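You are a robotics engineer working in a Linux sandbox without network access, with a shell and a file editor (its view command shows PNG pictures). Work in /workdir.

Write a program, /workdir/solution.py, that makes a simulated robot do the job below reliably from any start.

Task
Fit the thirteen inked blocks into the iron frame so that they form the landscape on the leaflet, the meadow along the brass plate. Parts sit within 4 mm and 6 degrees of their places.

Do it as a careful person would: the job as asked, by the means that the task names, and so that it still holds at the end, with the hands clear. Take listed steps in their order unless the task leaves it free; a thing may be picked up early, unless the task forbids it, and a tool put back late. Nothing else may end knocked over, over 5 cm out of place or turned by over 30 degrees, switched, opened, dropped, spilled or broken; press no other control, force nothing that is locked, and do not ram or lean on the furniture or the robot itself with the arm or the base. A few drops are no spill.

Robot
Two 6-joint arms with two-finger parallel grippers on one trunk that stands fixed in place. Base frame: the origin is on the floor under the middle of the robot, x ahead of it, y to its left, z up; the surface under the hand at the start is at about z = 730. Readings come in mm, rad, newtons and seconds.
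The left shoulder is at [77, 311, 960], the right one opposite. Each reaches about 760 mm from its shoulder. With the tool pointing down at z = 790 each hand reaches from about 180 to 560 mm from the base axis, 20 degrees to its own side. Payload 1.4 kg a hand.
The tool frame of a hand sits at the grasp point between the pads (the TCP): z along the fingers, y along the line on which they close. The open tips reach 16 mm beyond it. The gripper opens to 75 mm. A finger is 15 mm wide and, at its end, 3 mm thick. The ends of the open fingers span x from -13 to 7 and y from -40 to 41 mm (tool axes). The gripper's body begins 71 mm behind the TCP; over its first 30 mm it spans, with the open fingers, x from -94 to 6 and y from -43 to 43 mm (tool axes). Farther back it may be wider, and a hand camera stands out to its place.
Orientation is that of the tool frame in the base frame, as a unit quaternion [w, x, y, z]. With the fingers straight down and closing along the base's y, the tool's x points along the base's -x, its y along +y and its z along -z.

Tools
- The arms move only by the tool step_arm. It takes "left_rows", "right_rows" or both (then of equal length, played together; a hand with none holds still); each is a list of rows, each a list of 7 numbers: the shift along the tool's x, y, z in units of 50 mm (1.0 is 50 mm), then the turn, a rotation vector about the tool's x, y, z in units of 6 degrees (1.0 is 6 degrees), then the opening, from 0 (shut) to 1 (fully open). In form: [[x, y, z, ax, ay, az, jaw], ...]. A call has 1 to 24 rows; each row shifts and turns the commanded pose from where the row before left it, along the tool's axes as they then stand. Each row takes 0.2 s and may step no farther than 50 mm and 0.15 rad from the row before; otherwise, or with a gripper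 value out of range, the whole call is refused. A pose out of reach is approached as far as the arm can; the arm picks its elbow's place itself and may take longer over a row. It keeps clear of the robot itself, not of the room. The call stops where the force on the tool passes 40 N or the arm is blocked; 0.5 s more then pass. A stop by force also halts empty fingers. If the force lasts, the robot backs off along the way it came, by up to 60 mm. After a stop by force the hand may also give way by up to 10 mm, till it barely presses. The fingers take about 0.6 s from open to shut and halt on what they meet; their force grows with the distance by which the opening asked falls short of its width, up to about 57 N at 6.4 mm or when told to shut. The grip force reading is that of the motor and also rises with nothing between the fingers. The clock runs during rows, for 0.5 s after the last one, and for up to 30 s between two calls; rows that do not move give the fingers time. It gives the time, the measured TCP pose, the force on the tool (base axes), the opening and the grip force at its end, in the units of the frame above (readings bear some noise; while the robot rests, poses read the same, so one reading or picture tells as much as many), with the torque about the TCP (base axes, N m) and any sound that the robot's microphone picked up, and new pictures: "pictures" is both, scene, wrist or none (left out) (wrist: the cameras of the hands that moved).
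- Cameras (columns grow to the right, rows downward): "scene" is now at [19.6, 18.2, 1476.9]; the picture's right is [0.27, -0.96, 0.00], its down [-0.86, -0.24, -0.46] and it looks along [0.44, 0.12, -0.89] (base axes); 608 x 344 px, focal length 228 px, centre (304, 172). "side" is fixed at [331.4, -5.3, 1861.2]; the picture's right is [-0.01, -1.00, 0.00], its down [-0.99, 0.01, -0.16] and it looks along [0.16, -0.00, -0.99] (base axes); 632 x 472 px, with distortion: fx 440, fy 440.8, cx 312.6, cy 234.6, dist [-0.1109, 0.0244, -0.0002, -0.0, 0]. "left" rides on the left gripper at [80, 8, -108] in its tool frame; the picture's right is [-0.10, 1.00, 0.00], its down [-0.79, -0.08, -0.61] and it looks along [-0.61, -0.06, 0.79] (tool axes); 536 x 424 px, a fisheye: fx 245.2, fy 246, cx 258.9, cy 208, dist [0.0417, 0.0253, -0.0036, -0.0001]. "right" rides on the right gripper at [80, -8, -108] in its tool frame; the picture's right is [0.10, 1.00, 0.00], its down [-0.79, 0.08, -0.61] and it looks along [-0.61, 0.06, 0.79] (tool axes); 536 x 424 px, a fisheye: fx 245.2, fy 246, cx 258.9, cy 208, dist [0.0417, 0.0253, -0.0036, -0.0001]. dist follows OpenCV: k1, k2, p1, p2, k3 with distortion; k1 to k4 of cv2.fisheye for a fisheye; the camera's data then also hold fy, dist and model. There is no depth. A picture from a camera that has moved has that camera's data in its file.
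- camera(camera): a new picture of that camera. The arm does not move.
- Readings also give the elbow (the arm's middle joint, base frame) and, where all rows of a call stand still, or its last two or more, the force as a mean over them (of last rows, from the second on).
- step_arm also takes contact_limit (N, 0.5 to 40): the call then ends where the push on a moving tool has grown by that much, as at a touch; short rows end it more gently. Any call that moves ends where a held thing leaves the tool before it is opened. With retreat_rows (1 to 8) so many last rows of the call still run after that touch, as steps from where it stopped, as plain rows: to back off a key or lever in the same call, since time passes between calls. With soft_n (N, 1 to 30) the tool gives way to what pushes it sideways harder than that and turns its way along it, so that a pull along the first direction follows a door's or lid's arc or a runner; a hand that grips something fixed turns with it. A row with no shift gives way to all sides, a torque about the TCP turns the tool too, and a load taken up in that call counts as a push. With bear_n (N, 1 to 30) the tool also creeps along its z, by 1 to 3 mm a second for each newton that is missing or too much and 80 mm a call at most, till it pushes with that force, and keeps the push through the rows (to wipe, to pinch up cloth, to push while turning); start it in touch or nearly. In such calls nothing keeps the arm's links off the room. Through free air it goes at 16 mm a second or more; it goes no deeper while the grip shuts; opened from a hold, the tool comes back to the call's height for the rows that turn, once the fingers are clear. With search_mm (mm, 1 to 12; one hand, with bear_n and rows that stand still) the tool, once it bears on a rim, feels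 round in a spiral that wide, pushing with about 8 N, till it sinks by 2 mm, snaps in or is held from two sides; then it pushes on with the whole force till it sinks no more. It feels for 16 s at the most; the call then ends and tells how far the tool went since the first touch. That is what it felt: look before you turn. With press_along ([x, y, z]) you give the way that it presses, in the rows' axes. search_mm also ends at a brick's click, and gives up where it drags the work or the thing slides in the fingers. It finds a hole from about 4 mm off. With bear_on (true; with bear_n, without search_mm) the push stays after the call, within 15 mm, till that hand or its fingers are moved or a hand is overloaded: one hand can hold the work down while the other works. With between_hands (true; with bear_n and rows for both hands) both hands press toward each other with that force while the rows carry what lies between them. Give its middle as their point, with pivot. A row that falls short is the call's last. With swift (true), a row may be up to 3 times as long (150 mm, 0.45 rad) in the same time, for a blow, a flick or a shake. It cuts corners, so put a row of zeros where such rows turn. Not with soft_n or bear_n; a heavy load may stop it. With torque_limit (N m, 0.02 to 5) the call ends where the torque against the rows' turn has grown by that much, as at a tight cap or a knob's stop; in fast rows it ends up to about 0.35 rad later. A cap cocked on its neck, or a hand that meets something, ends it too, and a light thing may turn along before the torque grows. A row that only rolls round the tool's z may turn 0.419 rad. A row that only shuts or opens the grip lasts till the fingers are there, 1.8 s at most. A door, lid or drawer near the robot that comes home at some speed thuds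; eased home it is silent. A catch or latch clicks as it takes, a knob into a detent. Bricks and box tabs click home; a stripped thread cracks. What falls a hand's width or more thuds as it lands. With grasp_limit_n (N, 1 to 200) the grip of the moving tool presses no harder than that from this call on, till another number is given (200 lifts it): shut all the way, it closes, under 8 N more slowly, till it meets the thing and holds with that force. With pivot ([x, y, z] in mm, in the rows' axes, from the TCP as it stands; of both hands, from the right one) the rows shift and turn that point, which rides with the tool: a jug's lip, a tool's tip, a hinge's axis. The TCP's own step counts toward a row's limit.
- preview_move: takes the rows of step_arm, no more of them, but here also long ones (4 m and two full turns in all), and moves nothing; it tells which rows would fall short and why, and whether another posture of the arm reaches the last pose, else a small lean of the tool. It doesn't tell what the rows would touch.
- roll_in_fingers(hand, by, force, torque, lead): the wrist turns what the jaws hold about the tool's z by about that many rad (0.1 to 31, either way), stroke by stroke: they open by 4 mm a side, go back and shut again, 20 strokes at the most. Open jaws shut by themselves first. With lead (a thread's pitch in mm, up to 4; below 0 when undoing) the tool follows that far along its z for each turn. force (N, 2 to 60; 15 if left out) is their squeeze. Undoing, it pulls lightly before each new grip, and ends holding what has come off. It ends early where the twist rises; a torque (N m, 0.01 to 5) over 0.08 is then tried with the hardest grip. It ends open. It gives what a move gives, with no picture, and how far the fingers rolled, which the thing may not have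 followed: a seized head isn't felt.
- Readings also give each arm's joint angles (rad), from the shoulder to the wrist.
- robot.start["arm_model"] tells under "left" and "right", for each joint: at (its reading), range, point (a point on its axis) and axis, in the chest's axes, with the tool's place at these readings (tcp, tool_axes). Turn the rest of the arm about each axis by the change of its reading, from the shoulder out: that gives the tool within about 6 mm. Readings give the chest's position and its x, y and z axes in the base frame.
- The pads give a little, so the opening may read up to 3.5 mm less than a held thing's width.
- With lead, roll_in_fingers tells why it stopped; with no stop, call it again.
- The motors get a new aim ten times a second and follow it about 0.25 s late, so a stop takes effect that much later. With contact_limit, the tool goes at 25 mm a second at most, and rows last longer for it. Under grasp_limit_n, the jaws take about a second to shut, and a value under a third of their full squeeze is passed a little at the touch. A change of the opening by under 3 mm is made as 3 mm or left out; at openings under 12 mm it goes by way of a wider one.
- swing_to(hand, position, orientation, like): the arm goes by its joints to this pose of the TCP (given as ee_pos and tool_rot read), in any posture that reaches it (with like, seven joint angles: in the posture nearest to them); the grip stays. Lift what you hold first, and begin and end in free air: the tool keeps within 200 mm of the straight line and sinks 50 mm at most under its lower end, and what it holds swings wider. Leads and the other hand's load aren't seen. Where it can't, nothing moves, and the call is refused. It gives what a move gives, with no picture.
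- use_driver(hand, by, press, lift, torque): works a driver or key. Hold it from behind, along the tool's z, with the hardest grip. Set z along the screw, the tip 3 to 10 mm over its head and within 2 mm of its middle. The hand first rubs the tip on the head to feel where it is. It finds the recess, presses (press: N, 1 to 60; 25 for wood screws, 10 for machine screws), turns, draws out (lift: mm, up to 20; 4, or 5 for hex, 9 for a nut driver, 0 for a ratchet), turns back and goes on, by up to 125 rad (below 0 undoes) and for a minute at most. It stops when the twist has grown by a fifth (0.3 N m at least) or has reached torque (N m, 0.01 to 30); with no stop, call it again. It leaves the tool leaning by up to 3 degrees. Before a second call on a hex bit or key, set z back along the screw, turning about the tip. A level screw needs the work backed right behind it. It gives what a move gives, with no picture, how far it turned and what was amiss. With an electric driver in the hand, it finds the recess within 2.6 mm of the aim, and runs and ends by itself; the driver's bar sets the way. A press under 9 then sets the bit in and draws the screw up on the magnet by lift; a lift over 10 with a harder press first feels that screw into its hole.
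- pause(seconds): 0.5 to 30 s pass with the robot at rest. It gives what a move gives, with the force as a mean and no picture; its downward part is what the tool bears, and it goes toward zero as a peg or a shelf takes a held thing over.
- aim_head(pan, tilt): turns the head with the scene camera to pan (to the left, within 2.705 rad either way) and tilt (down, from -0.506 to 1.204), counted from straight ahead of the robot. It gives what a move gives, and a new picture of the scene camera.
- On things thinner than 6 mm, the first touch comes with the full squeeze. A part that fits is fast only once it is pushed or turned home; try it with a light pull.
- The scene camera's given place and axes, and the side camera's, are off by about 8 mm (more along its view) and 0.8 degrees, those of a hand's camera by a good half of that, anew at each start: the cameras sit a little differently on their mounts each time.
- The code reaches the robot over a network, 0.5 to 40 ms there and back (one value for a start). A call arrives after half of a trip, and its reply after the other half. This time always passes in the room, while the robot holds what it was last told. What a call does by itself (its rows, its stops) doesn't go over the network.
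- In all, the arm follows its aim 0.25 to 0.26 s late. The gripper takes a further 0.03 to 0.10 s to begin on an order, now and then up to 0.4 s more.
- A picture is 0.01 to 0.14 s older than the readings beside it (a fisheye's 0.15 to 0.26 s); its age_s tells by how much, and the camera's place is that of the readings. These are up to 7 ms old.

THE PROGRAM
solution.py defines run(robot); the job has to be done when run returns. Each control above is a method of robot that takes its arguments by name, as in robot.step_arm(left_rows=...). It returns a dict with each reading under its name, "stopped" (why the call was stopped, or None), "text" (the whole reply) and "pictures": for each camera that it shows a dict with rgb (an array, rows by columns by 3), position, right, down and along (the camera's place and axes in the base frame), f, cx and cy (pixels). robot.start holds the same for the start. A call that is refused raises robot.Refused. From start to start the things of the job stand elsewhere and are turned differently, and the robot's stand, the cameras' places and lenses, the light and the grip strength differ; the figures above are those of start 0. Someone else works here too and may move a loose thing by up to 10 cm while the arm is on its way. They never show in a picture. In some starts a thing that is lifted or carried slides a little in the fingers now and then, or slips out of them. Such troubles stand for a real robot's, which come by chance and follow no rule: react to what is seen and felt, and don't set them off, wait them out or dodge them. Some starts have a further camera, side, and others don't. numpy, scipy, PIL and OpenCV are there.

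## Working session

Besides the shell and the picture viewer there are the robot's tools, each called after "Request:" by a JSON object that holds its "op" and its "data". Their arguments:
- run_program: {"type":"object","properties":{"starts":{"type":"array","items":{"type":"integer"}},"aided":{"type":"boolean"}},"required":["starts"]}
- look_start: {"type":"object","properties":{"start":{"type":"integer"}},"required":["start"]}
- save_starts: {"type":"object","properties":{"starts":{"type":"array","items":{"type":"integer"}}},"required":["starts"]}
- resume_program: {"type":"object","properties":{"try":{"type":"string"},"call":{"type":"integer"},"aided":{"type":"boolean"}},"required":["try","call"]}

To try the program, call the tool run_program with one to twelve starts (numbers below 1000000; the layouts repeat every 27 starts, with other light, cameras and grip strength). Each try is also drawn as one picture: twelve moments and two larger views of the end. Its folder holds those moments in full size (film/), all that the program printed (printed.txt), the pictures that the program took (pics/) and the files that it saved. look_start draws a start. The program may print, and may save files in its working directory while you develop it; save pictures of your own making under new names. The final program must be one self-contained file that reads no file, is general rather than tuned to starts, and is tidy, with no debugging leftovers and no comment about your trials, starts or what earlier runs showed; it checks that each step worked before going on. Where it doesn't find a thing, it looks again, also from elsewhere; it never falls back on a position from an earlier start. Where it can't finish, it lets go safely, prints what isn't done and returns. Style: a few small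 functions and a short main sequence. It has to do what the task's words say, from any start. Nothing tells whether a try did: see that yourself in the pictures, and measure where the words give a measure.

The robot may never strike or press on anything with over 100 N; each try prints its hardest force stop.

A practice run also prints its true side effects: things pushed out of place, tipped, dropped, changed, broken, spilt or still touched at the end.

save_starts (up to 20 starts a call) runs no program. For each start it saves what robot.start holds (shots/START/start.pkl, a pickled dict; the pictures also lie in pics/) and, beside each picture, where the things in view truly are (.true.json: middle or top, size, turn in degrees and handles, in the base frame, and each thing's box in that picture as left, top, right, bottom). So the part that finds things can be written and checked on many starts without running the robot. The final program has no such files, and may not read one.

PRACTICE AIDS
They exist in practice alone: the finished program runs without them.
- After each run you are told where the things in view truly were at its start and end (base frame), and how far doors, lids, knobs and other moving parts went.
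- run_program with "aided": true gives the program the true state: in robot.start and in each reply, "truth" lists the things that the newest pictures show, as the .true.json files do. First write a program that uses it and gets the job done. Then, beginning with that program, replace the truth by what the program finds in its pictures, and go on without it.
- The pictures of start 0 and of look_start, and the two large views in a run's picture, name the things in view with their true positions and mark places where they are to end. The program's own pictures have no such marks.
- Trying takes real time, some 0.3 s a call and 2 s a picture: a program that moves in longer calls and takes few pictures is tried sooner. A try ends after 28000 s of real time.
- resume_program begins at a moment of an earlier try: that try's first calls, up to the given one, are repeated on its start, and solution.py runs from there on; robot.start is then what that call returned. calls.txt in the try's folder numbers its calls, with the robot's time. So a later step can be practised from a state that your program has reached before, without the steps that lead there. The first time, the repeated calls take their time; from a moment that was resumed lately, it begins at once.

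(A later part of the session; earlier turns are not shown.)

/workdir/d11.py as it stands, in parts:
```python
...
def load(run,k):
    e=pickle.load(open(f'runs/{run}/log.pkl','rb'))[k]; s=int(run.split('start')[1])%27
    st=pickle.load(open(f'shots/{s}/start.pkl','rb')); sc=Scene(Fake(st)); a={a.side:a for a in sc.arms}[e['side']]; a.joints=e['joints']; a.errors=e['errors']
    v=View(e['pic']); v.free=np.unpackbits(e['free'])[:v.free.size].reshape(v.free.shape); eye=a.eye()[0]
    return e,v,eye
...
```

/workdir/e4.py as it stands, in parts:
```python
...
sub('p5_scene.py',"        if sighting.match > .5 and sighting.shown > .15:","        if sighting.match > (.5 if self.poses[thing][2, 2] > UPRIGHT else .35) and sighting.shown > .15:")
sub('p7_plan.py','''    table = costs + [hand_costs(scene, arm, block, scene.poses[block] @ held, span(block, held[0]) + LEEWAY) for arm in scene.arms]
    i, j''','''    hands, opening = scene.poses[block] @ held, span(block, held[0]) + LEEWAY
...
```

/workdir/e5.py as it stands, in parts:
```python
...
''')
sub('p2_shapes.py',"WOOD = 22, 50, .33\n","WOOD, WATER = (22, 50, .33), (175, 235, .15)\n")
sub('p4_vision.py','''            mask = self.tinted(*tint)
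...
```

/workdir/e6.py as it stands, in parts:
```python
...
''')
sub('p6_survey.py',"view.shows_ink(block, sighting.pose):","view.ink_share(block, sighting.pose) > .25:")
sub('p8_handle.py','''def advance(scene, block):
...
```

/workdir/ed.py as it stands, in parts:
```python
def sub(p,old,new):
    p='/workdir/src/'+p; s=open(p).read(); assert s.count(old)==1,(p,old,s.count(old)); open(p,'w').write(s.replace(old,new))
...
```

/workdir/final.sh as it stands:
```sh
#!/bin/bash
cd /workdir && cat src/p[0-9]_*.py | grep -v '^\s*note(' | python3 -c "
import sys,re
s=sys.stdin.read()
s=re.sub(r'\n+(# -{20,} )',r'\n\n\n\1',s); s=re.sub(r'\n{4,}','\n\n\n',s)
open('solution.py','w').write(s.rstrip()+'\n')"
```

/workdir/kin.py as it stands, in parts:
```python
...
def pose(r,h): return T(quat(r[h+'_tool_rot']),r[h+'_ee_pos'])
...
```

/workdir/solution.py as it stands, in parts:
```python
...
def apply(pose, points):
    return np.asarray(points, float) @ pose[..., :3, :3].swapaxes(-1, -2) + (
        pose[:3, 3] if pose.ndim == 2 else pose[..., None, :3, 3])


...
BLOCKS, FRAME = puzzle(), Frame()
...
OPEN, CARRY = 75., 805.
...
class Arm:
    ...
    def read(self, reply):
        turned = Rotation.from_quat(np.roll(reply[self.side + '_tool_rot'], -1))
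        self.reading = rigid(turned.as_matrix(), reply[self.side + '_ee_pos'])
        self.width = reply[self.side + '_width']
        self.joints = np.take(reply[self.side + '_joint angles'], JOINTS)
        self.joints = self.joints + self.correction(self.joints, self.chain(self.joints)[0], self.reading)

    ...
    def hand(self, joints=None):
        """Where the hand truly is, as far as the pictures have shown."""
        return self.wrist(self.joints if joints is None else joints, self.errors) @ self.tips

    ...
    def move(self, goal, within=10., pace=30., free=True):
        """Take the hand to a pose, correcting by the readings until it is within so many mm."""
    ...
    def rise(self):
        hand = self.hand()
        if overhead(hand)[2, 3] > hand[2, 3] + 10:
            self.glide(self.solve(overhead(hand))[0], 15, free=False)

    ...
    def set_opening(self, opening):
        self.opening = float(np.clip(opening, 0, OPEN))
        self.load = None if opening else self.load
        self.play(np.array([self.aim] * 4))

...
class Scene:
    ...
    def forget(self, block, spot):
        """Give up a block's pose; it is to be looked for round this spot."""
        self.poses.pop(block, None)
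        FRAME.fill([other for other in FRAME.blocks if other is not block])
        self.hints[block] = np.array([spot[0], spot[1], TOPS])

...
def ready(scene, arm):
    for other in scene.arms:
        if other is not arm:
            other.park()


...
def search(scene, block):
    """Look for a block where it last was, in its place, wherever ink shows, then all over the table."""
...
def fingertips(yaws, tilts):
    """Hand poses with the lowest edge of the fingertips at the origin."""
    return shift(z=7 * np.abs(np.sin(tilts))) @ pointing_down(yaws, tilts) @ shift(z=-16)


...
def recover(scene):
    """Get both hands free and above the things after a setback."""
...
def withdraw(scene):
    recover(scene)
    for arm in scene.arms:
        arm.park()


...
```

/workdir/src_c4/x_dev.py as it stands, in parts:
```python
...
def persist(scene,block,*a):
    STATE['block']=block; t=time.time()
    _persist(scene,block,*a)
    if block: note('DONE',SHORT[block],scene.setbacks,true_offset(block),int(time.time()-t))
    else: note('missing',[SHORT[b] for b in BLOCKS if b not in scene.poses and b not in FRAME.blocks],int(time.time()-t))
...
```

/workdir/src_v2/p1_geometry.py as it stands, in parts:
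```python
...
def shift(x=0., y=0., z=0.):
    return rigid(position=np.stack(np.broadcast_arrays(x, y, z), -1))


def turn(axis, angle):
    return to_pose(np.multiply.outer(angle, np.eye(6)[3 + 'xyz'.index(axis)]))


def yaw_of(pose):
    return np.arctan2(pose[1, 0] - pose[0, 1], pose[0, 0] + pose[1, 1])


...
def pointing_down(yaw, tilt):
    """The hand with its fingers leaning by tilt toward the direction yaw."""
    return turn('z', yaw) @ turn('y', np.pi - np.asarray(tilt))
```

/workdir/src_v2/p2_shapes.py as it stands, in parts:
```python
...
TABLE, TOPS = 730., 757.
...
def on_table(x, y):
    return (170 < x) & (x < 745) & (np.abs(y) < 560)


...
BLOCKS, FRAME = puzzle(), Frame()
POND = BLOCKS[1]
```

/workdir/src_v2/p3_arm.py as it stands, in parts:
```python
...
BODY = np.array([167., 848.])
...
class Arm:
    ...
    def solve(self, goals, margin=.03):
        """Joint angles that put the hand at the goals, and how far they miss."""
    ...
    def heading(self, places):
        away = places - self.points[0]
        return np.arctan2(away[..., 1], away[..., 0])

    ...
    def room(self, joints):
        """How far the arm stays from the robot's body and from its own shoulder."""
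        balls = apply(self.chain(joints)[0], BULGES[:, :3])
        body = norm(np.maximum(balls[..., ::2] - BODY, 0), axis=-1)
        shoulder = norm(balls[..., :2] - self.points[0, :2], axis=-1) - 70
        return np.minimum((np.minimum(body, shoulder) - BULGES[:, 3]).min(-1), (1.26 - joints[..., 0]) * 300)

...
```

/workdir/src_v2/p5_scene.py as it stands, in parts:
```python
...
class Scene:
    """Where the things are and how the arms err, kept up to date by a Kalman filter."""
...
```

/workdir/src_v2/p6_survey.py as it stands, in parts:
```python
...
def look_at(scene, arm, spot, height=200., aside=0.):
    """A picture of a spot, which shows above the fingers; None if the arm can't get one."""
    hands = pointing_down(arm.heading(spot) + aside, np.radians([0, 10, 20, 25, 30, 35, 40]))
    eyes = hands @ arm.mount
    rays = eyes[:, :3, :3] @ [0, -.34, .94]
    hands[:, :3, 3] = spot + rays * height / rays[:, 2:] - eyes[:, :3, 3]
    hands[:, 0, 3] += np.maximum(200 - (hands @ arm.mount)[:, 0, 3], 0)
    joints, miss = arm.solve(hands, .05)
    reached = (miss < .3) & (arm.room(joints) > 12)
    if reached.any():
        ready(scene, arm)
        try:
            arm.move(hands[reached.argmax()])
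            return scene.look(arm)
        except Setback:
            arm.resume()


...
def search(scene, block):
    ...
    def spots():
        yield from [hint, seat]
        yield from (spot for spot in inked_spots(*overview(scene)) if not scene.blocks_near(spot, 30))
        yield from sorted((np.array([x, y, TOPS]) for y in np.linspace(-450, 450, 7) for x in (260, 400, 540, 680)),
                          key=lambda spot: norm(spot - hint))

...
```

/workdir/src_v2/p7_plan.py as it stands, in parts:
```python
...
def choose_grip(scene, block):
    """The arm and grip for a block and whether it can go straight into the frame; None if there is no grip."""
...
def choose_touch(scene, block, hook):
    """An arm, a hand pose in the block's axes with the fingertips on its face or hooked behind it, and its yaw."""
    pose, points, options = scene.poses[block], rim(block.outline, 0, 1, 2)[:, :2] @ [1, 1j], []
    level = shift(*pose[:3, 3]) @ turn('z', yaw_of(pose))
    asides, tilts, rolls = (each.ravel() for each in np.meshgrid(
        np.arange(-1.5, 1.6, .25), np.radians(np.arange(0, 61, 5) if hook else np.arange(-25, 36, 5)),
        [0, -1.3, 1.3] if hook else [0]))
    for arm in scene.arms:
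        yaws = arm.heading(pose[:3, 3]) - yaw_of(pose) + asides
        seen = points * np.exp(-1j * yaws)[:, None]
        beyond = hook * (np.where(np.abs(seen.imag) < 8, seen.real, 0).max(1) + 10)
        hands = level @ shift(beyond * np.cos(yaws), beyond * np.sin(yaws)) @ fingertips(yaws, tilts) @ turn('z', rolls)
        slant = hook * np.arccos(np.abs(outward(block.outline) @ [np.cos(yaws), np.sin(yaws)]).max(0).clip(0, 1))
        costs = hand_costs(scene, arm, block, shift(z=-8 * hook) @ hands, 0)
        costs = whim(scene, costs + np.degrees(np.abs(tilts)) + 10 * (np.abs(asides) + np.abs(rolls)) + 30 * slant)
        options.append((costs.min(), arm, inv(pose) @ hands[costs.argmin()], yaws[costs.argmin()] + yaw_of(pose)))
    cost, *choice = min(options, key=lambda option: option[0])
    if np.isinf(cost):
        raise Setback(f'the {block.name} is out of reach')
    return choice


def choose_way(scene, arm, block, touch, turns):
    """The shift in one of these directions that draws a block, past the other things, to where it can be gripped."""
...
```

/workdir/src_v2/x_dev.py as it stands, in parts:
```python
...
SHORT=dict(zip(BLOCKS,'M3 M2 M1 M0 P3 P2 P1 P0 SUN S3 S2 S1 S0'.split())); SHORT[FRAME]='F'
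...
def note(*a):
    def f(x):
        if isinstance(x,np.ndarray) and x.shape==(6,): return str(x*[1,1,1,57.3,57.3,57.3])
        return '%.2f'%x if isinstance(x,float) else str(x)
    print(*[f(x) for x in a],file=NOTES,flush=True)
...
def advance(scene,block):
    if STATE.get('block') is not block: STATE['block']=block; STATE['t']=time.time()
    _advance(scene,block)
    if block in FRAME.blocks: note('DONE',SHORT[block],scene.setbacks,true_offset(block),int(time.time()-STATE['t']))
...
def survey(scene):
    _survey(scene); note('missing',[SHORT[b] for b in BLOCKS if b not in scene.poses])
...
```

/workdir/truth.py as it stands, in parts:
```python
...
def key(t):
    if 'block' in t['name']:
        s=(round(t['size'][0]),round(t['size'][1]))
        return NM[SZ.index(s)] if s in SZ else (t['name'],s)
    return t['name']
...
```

View /workdir/v/m.png

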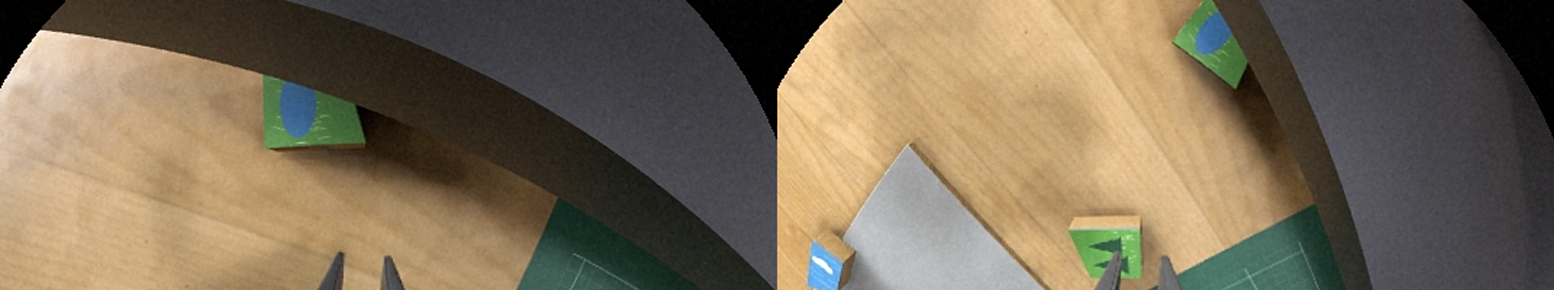

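```bash
cd /workdir && cat > /tmp/e.py <<'EOF'
from ed import *
sub('p2_shapes.py', "(170 < x)", "(140 < x)")
sub('p6_survey.py', """    hands = pointing_down(arm.heading(spot) + aside, np.radians([0, 10, 20, 25, 30, 35, 40]))
""", """    inward = [-35, -25, -15] if spot[0] < 240 else []
    hands = pointing_down(arm.heading(spot) + aside, np.radians([*inward, 0, 10, 20, 25, 30, 35, 40]))
""")
sub('p6_survey.py', "for x in (260, 400, 540, 680))", "for x in (230, 380, 530, 680))")
sub('p7_plan.py', """    level = shift(*pose[:3, 3]) @ turn('z', yaw_of(pose))
""", """    level = shift(max(pose[0, 3], BODY[0] + 3), *pose[1:3, 3]) @ turn('z', yaw_of(pose))
""")
sub('p7_plan.py', "np.arange(-25, 36, 5)", "np.arange(-50, 36, 5)")
EOF
PYTHONPATH=. python3 /tmp/e.py && ./final.sh && cat > near2.py <<'EOF'
import pickle,numpy as np,json,sys,importlib
S=importlib.import_module(sys.argv[1]); globals().update({k:v for k,v in vars(S).items() if not k.startswith('__')})
class R: start=pickle.load(open('shots/14/start.pkl','rb'))
sc=Scene(R); sc.poses[FRAME]=shift(472,0,738)@turn('z',-np.pi/2)
for x in 205,195,185,175,165,155:
  out=[]
  for y in -420,-360,-300,-220,-150,-50,191,359:
    sc.poses[POND]=shift(x,y,752)@turn('z',.38)
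    if choose_grip(sc,POND): out.append('grip'); continue
    try:
        arm,touch,yaw=choose_touch(sc,POND,False); H=sc.poses[POND]@touch
        way=choose_way(sc,arm,POND,touch,yaw+np.pi+np.radians(np.arange(0,360,15)))
        tilt=np.degrees(np.arccos(-H[2,2]))*np.sign(-H[2,0])
        out.append('%s t%d r%d way(%d,%d)'%(arm.side[0],round(tilt),arm.room(arm.solve(H)[0]),*way[:2]))
    except Setback: out.append('--')
  print(x,' | '.join(out))
arm=sc.arms[1]
for y in -450,-300,-150,0:
  for x in 170,200,230:
    o=[]
    for aside in 0,.6:
        spot=np.array([x,y,TOPS]); T=np.array([-35,-25,-15,0,10,20,30])
        hands = pointing_down(arm.heading(spot) + aside, np.radians(T)); eyes = hands @ arm.mount
        rays = eyes[:, :3, :3] @ [0, -.34, .94]
        hands[:, :3, 3] = spot + rays * 220 / rays[:, 2:] - eyes[:, :3, 3]
        hands[:, 0, 3] += np.maximum(200 - (hands @ arm.mount)[:, 0, 3], 0)
        joints, miss = arm.solve(hands, .05); ok=(miss<.3)&(arm.room(joints)>12); i=ok.argmax()
        o.append((int(T[i]),(hands@arm.mount)[i,:2,3].round().tolist(),round(hands[i,2,3])) if ok.any() else None)
    if sys.argv[1]=='solution': print(x,y,o)
EOF
python3 near2.py solution_v2 > /tmp/a.txt & python3 near2.py solution > /tmp/b.txt; wait; cat /tmp/a.txt; echo; cat /tmp/b.txt
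```

```text
205 r t-25 r22 way(90,106) | r t-25 r22 way(92,38) | r t-25 r21 way(99,0) | r t-25 r19 way(85,-51) | r t-25 r22 way(88,-46) | r t-25 r22 way(88,-47) | l t-25 r22 way(79,-61) | l t-25 r22 way(79,-10)
195 r t-25 r12 way(95,102) | r t-25 r13 way(97,70) | r t-25 r11 way(99,0) | r t-25 r12 way(97,-23) | r t-25 r12 way(98,-18) | r t-25 r12 way(98,-19) | l t-25 r13 way(92,-76) | l t-25 r12 way(93,-36)
185 r t-25 r2 way(99,98) | r t-25 r2 way(113,39) | r t-25 r1 way(119,0) | r t-25 r2 way(117,-24) | r t-25 r2 way(118,-17) | r t-25 r2 way(118,-19) | l t-25 r2 way(106,-55) | l t-25 r2 way(99,-8)
175 -- | -- | -- | -- | -- | -- | -- | --
165 -- | -- | -- | -- | -- | -- | -- | --
155 -- | -- | -- | -- | -- | -- | -- | --

205 r t-25 r22 way(90,106) | r t-25 r22 way(92,38) | r t-25 r21 way(99,0) | r t-25 r19 way(85,-51) | r t-25 r22 way(88,-46) | r t-25 r22 way(88,-47) | l t-25 r22 way(79,-61) | l t-25 r22 way(79,-10)
195 r t-35 r24 way(95,102) | r t-30 r19 way(93,34) | r t-30 r19 way(99,0) | r t-30 r19 way(97,-23) | r t-35 r26 way(98,-17) | r t-35 r26 way(90,-43) | l t-35 r26 way(90,-42) | l t-30 r19 way(93,-35)
185 r t-40 r23 way(100,97) | r t-40 r22 way(100,65) | r t-40 r24 way(104,59) | r t-40 r21 way(107,-52) | r t-40 r19 way(94,-73) | r t-40 r20 way(82,-113) | l t-40 r23 way(97,-22) | l t-40 r21 way(99,-5)
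175 r t-40 r12 way(104,93) | r t-40 r13 way(115,33) | r t-40 r14 way(119,0) | r t-40 r10 way(118,-18) | r t-40 r11 way(112,-40) | r t-40 r10 way(112,-82) | l t-40 r13 way(96,-26) | l t-40 r13 way(115,-34)
165 r t-40 r5 way(108,88) | r t-40 r8 way(122,67) | r t-40 r9 way(121,69) | r t-40 r5 way(130,-49) | r t-40 r7 way(118,-74) | r t-40 r6 way(115,-79) | l t-40 r7 way(99,-5) | l t-40 r8 way(119,1)
155 r t-40 r5 way(109,-49) | r t-40 r6 way(125,62) | r t-40 r9 way(121,69) | r t-40 r7 way(119,-6) | r t-40 r8 way(121,-69) | r t-40 r7 way(101,-64) | l t-40 r5 way(118,18) | l t-40 r7 way(124,-63)
170 -450 [(-25, [200.0, -476.0], 845), (-35, [232.0, -479.0], 843)]
200 -450 [(-35, [242.0, -504.0], 843), (-35, [265.0, -471.0], 843)]
230 -450 [(-25, [247.0, -473.0], 845), (-35, [297.0, -465.0], 843)]
170 -300 [(-35, [238.0, -307.0], 843), (-35, [230.0, -267.0], 843)]
200 -300 [(-35, [268.0, -307.0], 843), (-35, [260.0, -267.0], 843)]
230 -300 [(-35, [298.0, -307.0], 843), (-35, [290.0, -267.0], 843)]
170 -150 [(-15, [200.0, -162.0], 852), (10, [200.0, -266.0], 884)]
200 -150 [(-35, [251.0, -105.0], 843), (0, [200.0, -221.0], 869)]
230 -150 [(-25, [255.0, -136.0], 845), (-35, [253.0, -86.0], 843)]
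170 0 [(0, [200.0, -69.0], 869), (10, [205.0, -111.0], 884)]
200 0 [(0, [200.0, -67.0], 869), (10, [226.0, -113.0], 884)]
230 0 [(-15, [230.0, -12.0], 852), (0, [242.0, -70.0], 869)]
```

```bash
cd /workdir && cat build.sh && cat src/x_drag.py && sed -n 1,40p src/x_dev.py
```

```text
#!/bin/bash
# usage: build.sh [extra dev files]
cd /workdir/src && cat p[0-9]_*.py "$@" > ../solution.py

def run(robot):
    S=Scene(robot); survey(S)
    def tr(arm,b,tag):
        r=robot.camera(camera=arm.side)
        for t in r.get('truth',[]): TRUE[_truth.key(t)]=t
        f=np.array(robot.pause(seconds=.5)[arm.side+'_ft_force'])
        tip=apply(arm.hand(),[[7,0,16],[-8,0,16]])
        note(tag,'F',f,'tip',tip[tip[:,2].argmin()],'cmd-read',(arm.chain(arm.aim)[0]-arm.reading)[:3,3],'true',np.array(TRUE[SHORT[b]]['centre']),TRUE[SHORT[b]]['yaw'])
    for name,tilt,roll,deep,back,opening,beyond in [('S3',40,90,30,15,0,0),('S3',50,90,15,5,0,32),('S3',50,60,15,5,0,32),('P1',45,0,25,20,16,0),('P1',45,0,40,35,16,0),('P1',45,90,25,20,0,0),('P1',35,0,25,15,16,0),('S0',30,0,30,15,16,0),('S0',45,0,12,0,20,36)]:
        b=BY[name]
        try:
            if b not in S.poses: search(S,b)
            pose=S.poses[b]; arm=S.arms[0 if pose[1,3]>0 else 1]
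            h=arm.heading(pose[:3,3]); y=h-yaw_of(pose)
            touch=shift(beyond*np.cos(y),beyond*np.sin(y))@fingertips(y,np.radians(tilt))
            if roll: touch=shift(z=-3)@touch@turn('z',np.radians(roll))
            note('==',name,tilt,roll,deep,back,opening,beyond,pose[:3,3])
            approach(S,arm,b,touch,opening); tr(arm,b,'above')
            u=np.array([np.cos(h),np.sin(h),0]); way=-15*u
            top=S.poses[b]@touch; hand=shift(*-back*u-deep*UP)@top
            S.forget(b,S.poses[b][:3,3]+way)
            arm.press(shift(z=-6)@top); tr(arm,b,'touch')
            arm.press(hand); tr(arm,b,'pressed')
            for k in range(2):
                arm.trace(shift(*np.linspace(way*k,way*(k+1),5).T)@hand); tr(arm,b,'drag')
            arm.rise(); arm.set_opening(OPEN); tr(arm,b,'up')
        except Setback as e:
            note('SETBACK',e); arm.resume()

import pickle,time,sys,traceback
sys.path.insert(0,'/workdir')
import truth as _truth
np.set_printoptions(precision=1,suppress=True,linewidth=200,sign=' ')
SHORT=dict(zip(BLOCKS,'M3 M2 M1 M0 P3 P2 P1 P0 SUN S3 S2 S1 S0'.split())); SHORT[FRAME]='F'
BY={v:k for k,v in SHORT.items()}
NOTES=open('notes.txt','w'); LOG=[]; TRUE={}; STATE={'pics':0}
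def note(*a):
    def f(x):
        if isinstance(x,np.ndarray) and x.shape==(6,): return str(x*[1,1,1,57.3,57.3,57.3])
        return '%.2f'%x if isinstance(x,float) else str(x)
    print(*[f(x) for x in a],file=NOTES,flush=True)
def true_offset(b):
    if 'iron frame' not in TRUE or SHORT[b] not in TRUE: return None
    f,t=TRUE['iron frame'],TRUE[SHORT[b]]; c=(b.outline.min(0)+b.outline.max(0))/2
    F=shift(*f['centre'][:2],f['centre'][2]-8.3)@turn('z',np.radians(f['yaw']))
    B=shift(*t['centre'])@turn('z',np.radians(t['yaw']))@shift(-c[0],-c[1],11)
    s=to_step(inv(F@b.snug)@B); return np.r_[s[:3],t.get('tilt',0),np.degrees(s[5])]
_look=Scene.look
def look(self,arm):
    def snap():
        r=self.robot.camera(camera=arm.side); STATE['pics']+=1
        for t in r.get('truth',[]): TRUE[_truth.key(t)]=t
        return r['pictures'][arm.side]
    arm.snapshot=snap
    v=_look(self,arm); LOG.append(dict(side=arm.side,pic=v.lens,free=np.packbits(v.free),tracks=[],truth=dict(TRUE),joints=arm.joints,width=arm.width,errors=arm.errors.copy(),tips=arm.tips,poses={SHORT[k]:p for k,p in self.poses.items()})); return v
Scene.look=look
_track=track
def track(view,thing,expected,doubt,others):
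    g=_track(view,thing,expected,doubt,others)
    if LOG and LOG[-1]['pic'] is view.lens:
        LOG[-1]['tracks'].append((SHORT[thing],expected,doubt,{SHORT[k]:p for k,p in others.items()},g.pose,g.match,g.shown)); LOG[-1].setdefault('seated',[SHORT[b] for b in FRAME.blocks])
        b=STATE.get('block')
        note('    track',len(LOG)-1,SHORT[thing],'%.2f %.2f'%(g.match,g.shown),to_step(inv(expected)@g.pose),*(['TRUE',true_offset(b)] if thing is FRAME and b else []))
    return g
_play=Arm.play
def play(self,aims,**o):
    step=self.robot.step_arm
    class R:
```

```bash
cd /workdir && cat > src/x_near.py <<'EOF'

def run(robot):
    S=Scene(robot); survey(S)
    def true(arm,b):
        for c in arm.side,'scene':
            for t in robot.camera(camera=c).get('truth',[]): TRUE[_truth.key(t)]=t
        t=TRUE[SHORT[b]]; return np.array(t['centre']),t['yaw'],t['tilt']
    near=sorted((b for b in BLOCKS if b in S.poses),key=lambda b:S.poses[b][0,3])[:2]
    for b,goal in zip(near*2,(160,170,152,178)):
        try:
            if b not in S.poses: search(S,b)
            p=S.poses[b][:3,3].copy(); arm=S.arms[0 if p[1]>0 else 1]
            if p[0]>330: continue
            ready(S,arm); arm.opening=25
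            H=fingertips(0.,np.radians(-38)); front=apply(S.poses[b],b.corners)[:,0].max()-p[0]
            arm.move(shift(p[0]+front+10,p[1],805)@H); arm.move(shift(p[0]+front+10,p[1],744)@H,3,10)
            for x in np.linspace(p[0]+front,goal+min(front,b.width/2+3)+1,4): arm.move(shift(x,p[1],744)@H,3,8)
            arm.move(shift(15,0,10)@arm.hand()); arm.rise(); arm.set_opening(OPEN)
            note('==',b.name,'from',p,'now',*true(arm,b)); print('==',b.name,'from',p,'now',*true(arm,b))
            S.forget(b,p); n=[0]
            def step(S): n[0]+=1; advance(S,b)
            persist(S,step,lambda: b in S.poses and choose_grip(S,b) is not None,6)
            print('   back after',n[0],'steps at',*true(arm,b))
        except Setback as e:
            print('SETBACK',e); recover(S)
    withdraw(S)
EOF
./build.sh x_dev.py x_near.py && python3 -c "import ast;ast.parse(open('solution.py').read())"
```

```text
(no output)
```

Request:
{"op": "run_program", "data": {"starts": [135014,162022,189011], "aided": true}}

```text
start 135014: the program ran to its end; ended at 1372 s after 615 calls; force stops 0; side effects: none; picture: runs/029_start135014/film.png
truly, at the start (base frame, mm): iron frame middle [472.0, 0.0, 746.0], turned -90.0 degrees; meadow block middle [302.0, -222.0, 741.0], turned -123.0 degrees; mountain block middle [422.0, -168.0, 749.0], turned -94.0 degrees; sky block middle [564.0, 162.0, 749.0], turned 19.0 degrees; meadow block middle [540.0, -268.0, 749.0], turned 119.0 degrees; mountain block middle [266.0, 145.0, 741.0], turned -153.0 degrees; sky block middle [639.0, -312.0, 749.0], turned -112.0 degrees; meadow block middle [218.0, -255.0, 741.0], turned 19.0 degrees; mountain block middle [528.0, 344.0, 749.0], turned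 -95.0 degrees; sky block middle [545.0, -372.0, 749.0], turned 103.0 degrees; meadow block middle [422.0, 344.0, 749.0], turned -178.0 degrees; mountain block middle [528.0, 256.0, 749.0], turned -95.0 degrees; sun block middle [422.0, 256.0, 749.0], turned -85.0 degrees; sky block middle [646.0, -53.0, 749.0], turned -162.0 degrees; gray project board middle [540.0, 0.0, 734.0], turned -90.0 degrees
truly, at the end (base frame, mm): iron frame middle [472.0, 0.0, 746.0], turned -90.0 degrees; meadow block middle [255.0, -219.0, 741.0], turned -122.0 degrees; mountain block middle [422.0, -168.0, 749.0], turned -94.0 degrees; sky block middle [564.0, 162.0, 749.0], turned 19.0 degrees; meadow block middle [540.0, -268.0, 749.0], turned 119.0 degrees; mountain block middle [165.0, 135.0, 741.0], turned 177.0 degrees; sky block middle [639.0, -312.0, 749.0], turned -112.0 degrees; meadow block middle [145.0, -251.0, 741.0], turned 0.0 degrees; mountain block middle [528.0, 344.0, 749.0], turned -95.0 degrees; sky block middle [545.0, -372.0, 749.0], turned 103.0 degrees; meadow block middle [422.0, 344.0, 749.0], turned -178.0 degrees; mountain block middle [528.0, 256.0, 749.0], turned -95.0 degrees; sun block middle [417.0, 269.0, 749.0], turned -77.0 degrees; sky block middle [646.0, -53.0, 749.0], turned -162.0 degrees; yellow t-shirt middle [531.0, 497.0, 763.0], its own corners (two of the hem, then the upper outer ends) [[578.0, 480.0, 731.0], [513.0, 485.0, 731.0], [446.0, 480.0, 731.0], [595.0, 535.0, 731.0]], the middle of its top edge [488.0, 494.0, 770.0], 18% lying open
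== meadow block 3 from [ 222.8 -254.9  755.3] now [ 153. -251.  741.] 0.0 0
Setback: the meadow block 3 is out of reach.
Setback: the meadow block 3 is out of reach.
Setback: the meadow block 3 is out of reach.
Setback: the meadow block 3 is out of reach.
Setback: the meadow block 3 is out of reach.
Setback: the meadow block 3 is out of reach.
SETBACK too many tries
== mountain block 2 from [ 264.5  149.   753.9] now [ 167.  134.  741.] -180.0 0
Setback: the mountain block 2 has moved.
Setback: the mountain block 2 has moved.
Setback: the mountain block 2 has moved.
Setback: the mountain block 2 has moved.
SETBACK too many tries
== meadow block 3 from [ 158.1 -255.7  753.6] now [ 145. -251.  741.] 0.0 0
Setback: the meadow block 3 is out of reach.
Setback: the meadow block 3 is out of reach.
Setback: the meadow block 3 is out of reach.
Setback: the meadow block 3 is out of reach.
Setback: the meadow block 3 is out of reach.
Setback: the meadow block 3 is out of reach.
SETBACK too many tries
== mountain block 2 from [ 171.1  145.5  755.5] now [ 165.  135.  741.] 177.0 0
Setback: the mountain block 2 is nowhere to be seen.
Setback: the mountain block 2 has moved.
Setback: the fingers missed the mountain block 2.
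Setback: the mountain block 2 is not where it was.
   back after 7 steps at [ 165.  135.  741.] 177.0 0

start 162022: the program ran to its end; ended at 377 s after 230 calls; force stops 0; side effects: none; picture: runs/029_start162022/film.png
truly, at the start (base frame, mm): iron frame middle [405.0, 51.0, 746.0], turned 169.0 degrees; meadow block middle [202.0, -220.0, 741.0], turned -160.0 degrees; mountain block middle [382.0, -139.0, 749.0], turned -64.0 degrees; sky block middle [651.0, 91.0, 749.0], turned 145.0 degrees; meadow block middle [528.0, -206.0, 749.0], turned 6.0 degrees; mountain block middle [422.0, 218.0, 749.0], turned -92.0 degrees; sky block middle [707.0, -245.0, 749.0], turned 69.0 degrees; meadow block middle [418.0, -293.0, 749.0], turned 26.0 degrees; mountain block middle [542.0, 414.0, 749.0], turned 1.0 degrees; sky block middle [512.0, -309.0, 749.0], turned 137.0 degrees; meadow block middle [415.0, 381.0, 749.0], turned 26.0 degrees; mountain block middle [528.0, 306.0, 749.0], turned -95.0 degrees; sun block middle [217.0, 191.0, 741.0], turned -38.0 degrees; sky block middle [594.0, -10.0, 749.0], turned -79.0 degrees; yellow t-shirt middle [531.0, 547.0, 763.0], its own corners (two of the hem, then the upper outer ends) [[578.0, 530.0, 731.0], [513.0, 535.0, 731.0], [446.0, 530.0, 731.0], [595.0, 585.0, 731.0]], the middle of its top edge [488.0, 544.0, 770.0], 18% lying open; gray project board middle [540.0, 50.0, 734.0], turned -90.0 degrees
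truly, at the end (base frame, mm): iron frame middle [416.0, 45.0, 746.0], turned 165.0 degrees; meadow block middle [232.0, -70.0, 741.0], turned -170.0 degrees; mountain block middle [411.0, -154.0, 749.0], turned -134.0 degrees; sky block middle [652.0, 90.0, 749.0], turned 145.0 degrees; meadow block middle [529.0, -207.0, 749.0], turned 6.0 degrees; mountain block middle [426.0, 218.0, 749.0], turned -90.0 degrees; sky block middle [707.0, -246.0, 749.0], turned 69.0 degrees; meadow block middle [418.0, -294.0, 749.0], turned 26.0 degrees; mountain block middle [543.0, 413.0, 749.0], turned 1.0 degrees; sky block middle [512.0, -310.0, 749.0], turned 137.0 degrees; meadow block middle [416.0, 380.0, 749.0], turned 26.0 degrees; mountain block middle [529.0, 305.0, 749.0], turned -95.0 degrees; sun block middle [190.0, 186.0, 741.0], turned -38.0 degrees; sky block middle [595.0, -11.0, 749.0], turned -79.0 degrees; yellow t-shirt middle [531.0, 547.0, 763.0], its own corners (two of the hem, then the upper outer ends) [[578.0, 530.0, 731.0], [513.0, 535.0, 731.0], [446.0, 530.0, 731.0], [595.0, 585.0, 731.0]], the middle of its top edge [488.0, 544.0, 770.0], 18% lying open
== meadow block 1 from [ 194.6 -210.6  755.2] now [ 183. -166.  741.] -166.0 0
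   back after 3 steps at [ 260. -131.  741.] -166.0 0
== sun block 4 from [ 215.7  200.9  756.9] now [ 173.  199.  741.] -41.0 0
   back after 3 steps at [ 193.  188.  741.] -41.0 0
== meadow block 1 from [ 252.6 -120.7  752.3] now [ 179. -128.  741.] -170.0 0
   back after 7 steps at [232. -70. 741.] -170.0 0
== sun block 4 from [ 192.6  200.   756.8] now [ 184.  192.  741.] -38.0 0
   back after 3 steps at [ 190.  186.  741.] -38.0 0

start 189011: the program ran to its end; ended at 3314 s after 1398 calls; force stops 0; side effects: none; picture: runs/029_start189011/film.png
truly, at the start (base frame, mm): iron frame middle [472.0, 100.0, 746.0], turned -90.0 degrees; meadow block middle [371.0, -284.0, 748.0], turned -33.0 degrees; mountain block middle [422.0, -68.0, 749.0], turned -94.0 degrees; sky block middle [650.0, 182.0, 749.0], turned 33.0 degrees; meadow block middle [648.0, -266.0, 749.0], turned 79.0 degrees; mountain block middle [254.0, 214.0, 741.0], turned 118.0 degrees; sky block middle [546.0, -158.0, 749.0], turned 133.0 degrees; meadow block middle [426.0, -197.0, 749.0], turned 51.0 degrees; mountain block middle [639.0, 377.0, 749.0], turned -74.0 degrees; sky block middle [565.0, -268.0, 749.0], turned -178.0 degrees; meadow block middle [204.0, 359.0, 741.0], turned -62.0 degrees; mountain block middle [528.0, 356.0, 749.0], turned -95.0 degrees; sun block middle [422.0, 356.0, 749.0], turned -85.0 degrees; sky block middle [654.0, 26.0, 749.0], turned -72.0 degrees; gray project board middle [540.0, 100.0, 734.0], turned -90.0 degrees
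truly, at the end (base frame, mm): iron frame middle [474.0, 100.0, 746.0], turned -90.0 degrees; meadow block middle [371.0, -283.0, 748.0], turned -33.0 degrees; mountain block middle [423.0, -67.0, 749.0], turned -95.0 degrees; sky block middle [652.0, 181.0, 749.0], turned 33.0 degrees; meadow block middle [648.0, -267.0, 749.0], turned 79.0 degrees; mountain block middle [157.0, 223.0, 741.0], turned 108.0 degrees; sky block middle [547.0, -158.0, 749.0], turned 133.0 degrees; meadow block middle [426.0, -196.0, 749.0], turned 51.0 degrees; mountain block middle [642.0, 377.0, 749.0], turned -74.0 degrees; sky block middle [565.0, -268.0, 749.0], turned -179.0 degrees; meadow block middle [157.0, 364.0, 741.0], turned -76.0 degrees; mountain block middle [531.0, 356.0, 749.0], turned -95.0 degrees; sun block middle [499.0, 457.0, 749.0], turned -62.0 degrees; sky block middle [656.0, 25.0, 749.0], turned -73.0 degrees; yellow t-shirt middle [531.0, 597.0, 763.0], its own corners (two of the hem, then the upper outer ends) [[578.0, 580.0, 731.0], [513.0, 585.0, 731.0], [446.0, 580.0, 731.0], [595.0, 635.0, 731.0]], the middle of its top edge [488.0, 594.0, 770.0], 18% lying open
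== meadow block 4 from [ 189.9  358.4  757.6] now [ 171.  362.  741.] -74.0 0
Setback: the meadow block 4 is not where it was.
Setback: the meadow block 4 is not where it was.
Setback: the meadow block 4 is not where it was.
SETBACK too many tries
== mountain block 2 from [ 246.4  222.3  757.6] now [ 169.  223.  741.] 108.0 0
Setback: the mountain block 2 is not where it was.
   back after 13 steps at [ 162.  223.  741.] 108.0 0
== meadow block 4 from [ 144.8  364.9  756.8] now [ 157.  364.  741.] -76.0 0
Setback: the meadow block 4 is not where it was.
Setback: the meadow block 4 is not where it was.
Setback: the left arm stopped: stopped in row 4 (left hand): the arm was blocked (forearm on something outside); the commanded pose is now the measured one.
Setback: the meadow block 4 is not where it was.
SETBACK too many tries
== mountain block 2 from [ 155.5  227.6  757.5] now [ 157.  223.  741.] 108.0 0
Setback: the mountain block 2 is not where it was.
   back after 3 steps at [ 157.  223.  741.] 108.0 0
```

```bash
cd /workdir && cp solution_v2.py solution.py && ls runs/029_start162022 && grep -v "track" runs/029_start162022/notes.txt | cut -c1-170 | head -30; echo; grep -v "track" runs/029_start189011/notes.txt | cut -c1-170 | head -40; echo; grep -v "track" runs/029_start135014/notes.txt | cut -c1-170 | head -24
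```

```text
calls.txt
film
film.png
notes.txt
pics
printed.txt
solution.py
missing []
== meadow block 1 from [ 194.6 -210.6  755.2] now [ 183. -166.  741.] -166.00 0
DRAG meadow block 1 right False 37.81 [ 179.4 -156.5  756.8] [ 92.6  37.8   0. ]
== sun block 4 from [ 215.7  200.9  756.9] now [ 173.  199.  741.] -41.00 0
DRAG sun block 4 left False 35.84 [ 171.1  211.3  754.6] [ 72.5 -33.8   0. ]
== meadow block 1 from [ 252.6 -120.7  752.3] now [ 179. -128.  741.] -170.00 0
DRAG meadow block 1 right False 38.10 [ 172.5 -118.   756.3] [ 96.2  27.4   0. ]
DRAG meadow block 1 right False 38.80 [ 175.2 -114.8  756.1] [ 96.2  27.2   0. ]
DRAG meadow block 1 right False 32.44 [ 177.5 -112.7  752.4] [ 70.   71.4   0. ]
== sun block 4 from [ 192.6  200.   756.8] now [ 184.  192.  741.] -38.00 0
anyhow [ 183.5  203.2  757.5] 2.02 1.50 2.08
DRAG sun block 4 left False 38.51 [ 181.1  204.2  755.4] [ 72.7 -33.4   0. ]

missing []
== meadow block 4 from [ 189.9  358.4  757.6] now [ 171.  362.  741.] -74.00 0
DRAG meadow block 4 left False 42.34 [ 156.3  361.   754.8] [  92.3  105.3    0. ]
after [-2.9 -1.1 -1.4  8.7  2.   0.6] 0.40 5.17
after [-1.4 -2.5 -2.3  1.6 -0.6  0.2] 0.46 3.12
anyhow [ 464.8 -548.1  754.2] 1.62 87.44 0.65
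anyhow [ 550.6 -565.3  765.1] 1.62 None None
anyhow [ 556.1 -565.3  770.4] 1.57 88.10 1.08
anyhow [ 145.8  366.1  759.9] 1.81 2.83 1.36
DRAG meadow block 4 left False 37.72 [ 149.9  365.6  757.8] [ 138.8   18.3    0. ]
SETBACK the meadow block 4 is not where it was
after [-1.7 -0.9 -2.4  9.   6.1  0.6] 0.43 8.13
after [-1.4 -2.6 -2.   2.1 -1.1  0.2] 0.45 3.27
anyhow [ 294.8 -526.1  771.5] 1.61 None None
anyhow [ 303.8 -528.1  767.6] 1.66 90.42 0.95
anyhow [ 568.2 -552.1  771.9] 1.63 92.09 0.84
anyhow [ 700.6   12.3  759.1] 1.55 None None
DRAG meadow block 4 left False 42.91 [ 149.4  366.   758.2] [ 109.6   87.2    0. ]
SETBACK the meadow block 4 is not where it was
after [-3.  -1.1 -0.9  8.6  1.6  0.6] 0.43 4.42
after [-1.  -2.1 -4.4 -0.6 -0.6  0.3] 0.44 4.97
anyhow [ 549.5 -563.6  774.2] 1.57 87.68 1.28
anyhow [ 700.2    8.3  760.6] 1.59 None None
DRAG meadow block 4 left False 37.13 [ 147.8  366.   758.5] [ 138.3   21.9    0. ]
SETBACK the meadow block 4 is not where it was
after [-3.2 -1.1 -1.6  9.2 -0.4  0.3] 0.42 4.74
after [-1.5 -2.7 -1.1  4.2 -0.5  0.5] 0.44 2.72
anyhow [350.5 -62.4 774.8] 1.56 90.99 1.41
anyhow [ 559.  -561.5  775.5] 1.58 87.65 0.95
anyhow [ 589.2 -561.6  770.3] 1.62 88.31 1.23
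DRAG meadow block 4 left False 42.76 [ 147.8  366.   759.2] [ 108.8   88.1    0. ]
after [-3.1 -1.1 -2.   8.7 -0.4  0.1] 0.43 4.99
after [-1.  -2.1 -4.2  1.  -1.2  0.1] 0.45 5.09
anyhow [ 697.9   14.   763. ] 1.56 None None
anyhow [ 144.8  364.7  759.6] 1.89 2.34 1.33
DRAG meadow block 4 left False 43.52 [ 144.4  365.4  756.9] [ 107.5   89.7    0. ]
after [-3.2 -1.3 -1.   8.7  0.6  0.2] 0.40 4.12
after [-1.2 -2.4 -2.1  2.6 -0.5  0.3] 0.45 3.22
anyhow [ 536.2  496.1  753. ] 1.58 99.30 0.72
anyhow [ 312.9  498.6  754.2] 1.60 89.41 1.09

missing []
== meadow block 3 from [ 222.8 -254.9  755.3] now [ 153. -251.  741.] 0.00 0
SETBACK the meadow block 3 is out of reach
SETBACK the meadow block 3 is out of reach
SETBACK the meadow block 3 is out of reach
SETBACK the meadow block 3 is out of reach
SETBACK the meadow block 3 is out of reach
SETBACK the meadow block 3 is out of reach
== mountain block 2 from [ 264.5  149.   753.9] now [ 167.  134.  741.] -180.00 0
after [-0.9  2.3 -0.1 -2.6  1.9 -1.2] 0.07 1.54
after [-1.9 -2.6 -4.3 -7.1  2.4 -1.3] 0.10 8.85
DRAG mountain block 2 left False 38.97 [ 166.4  145.7  760.2] [ 99.9   3.3   0. ]
REPLY ["left hand out of reach, approached as far as the arm can: row 13 (row 13: the arm would meet the robot's body; short by 7.0 mm and 0.07 rad)"]
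anyhow [ 168.1  138.5  749.8] 1.69 8.54 1.65
DRAG mountain block 2 left False 43.64 [ 168.1  139.   752.1] [ 83.1  86.6   0. ]
SETBACK the mountain block 2 has moved
DRAG mountain block 2 left False 33.33 [ 166.4  141.5  725. ] [ 85.6  51.7   0. ]
SETBACK the mountain block 2 has moved
DRAG mountain block 2 left False 38.46 [ 167.7  139.   753.4] [ 100.     1.9    0. ]
REPLY ["left hand out of reach, approached as far as the arm can: row 13 (row 13: the arm would meet the robot's body; short by 5.0 mm and 0.052 rad)"]
anyhow [ 168.7  138.5  749.9] 1.65 8.89 1.71
DRAG mountain block 2 left False 39.39 [ 168.7  138.8  750.5] [ 100.     2.2    0. ]
REPLY ["left hand out of reach, approached as far as the arm can: row 13 (row 13: the arm would meet the robot's body; short by 7.0 mm and 0.07 rad)"]
anyhow [ 171.9  138.5  748.5] 1.71 8.52 1.77
```

```bash
cd /workdir && mv src src_near && cp -r src_v2 src && ./final.sh && cmp solution.py solution_v2.py && cmp solution.py runs/028_start214/solution.py && echo identical && python3 -c "print([ (s, s%27) for s in [2702,5403,8104,10806,13507,16208,18912,21613,24316,29717,32421,35123]])"
```

```text
identical
[(2702, 2), (5403, 3), (8104, 4), (10806, 6), (13507, 7), (16208, 8), (18912, 12), (21613, 13), (24316, 16), (29717, 17), (32421, 21), (35123, 23)]
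```

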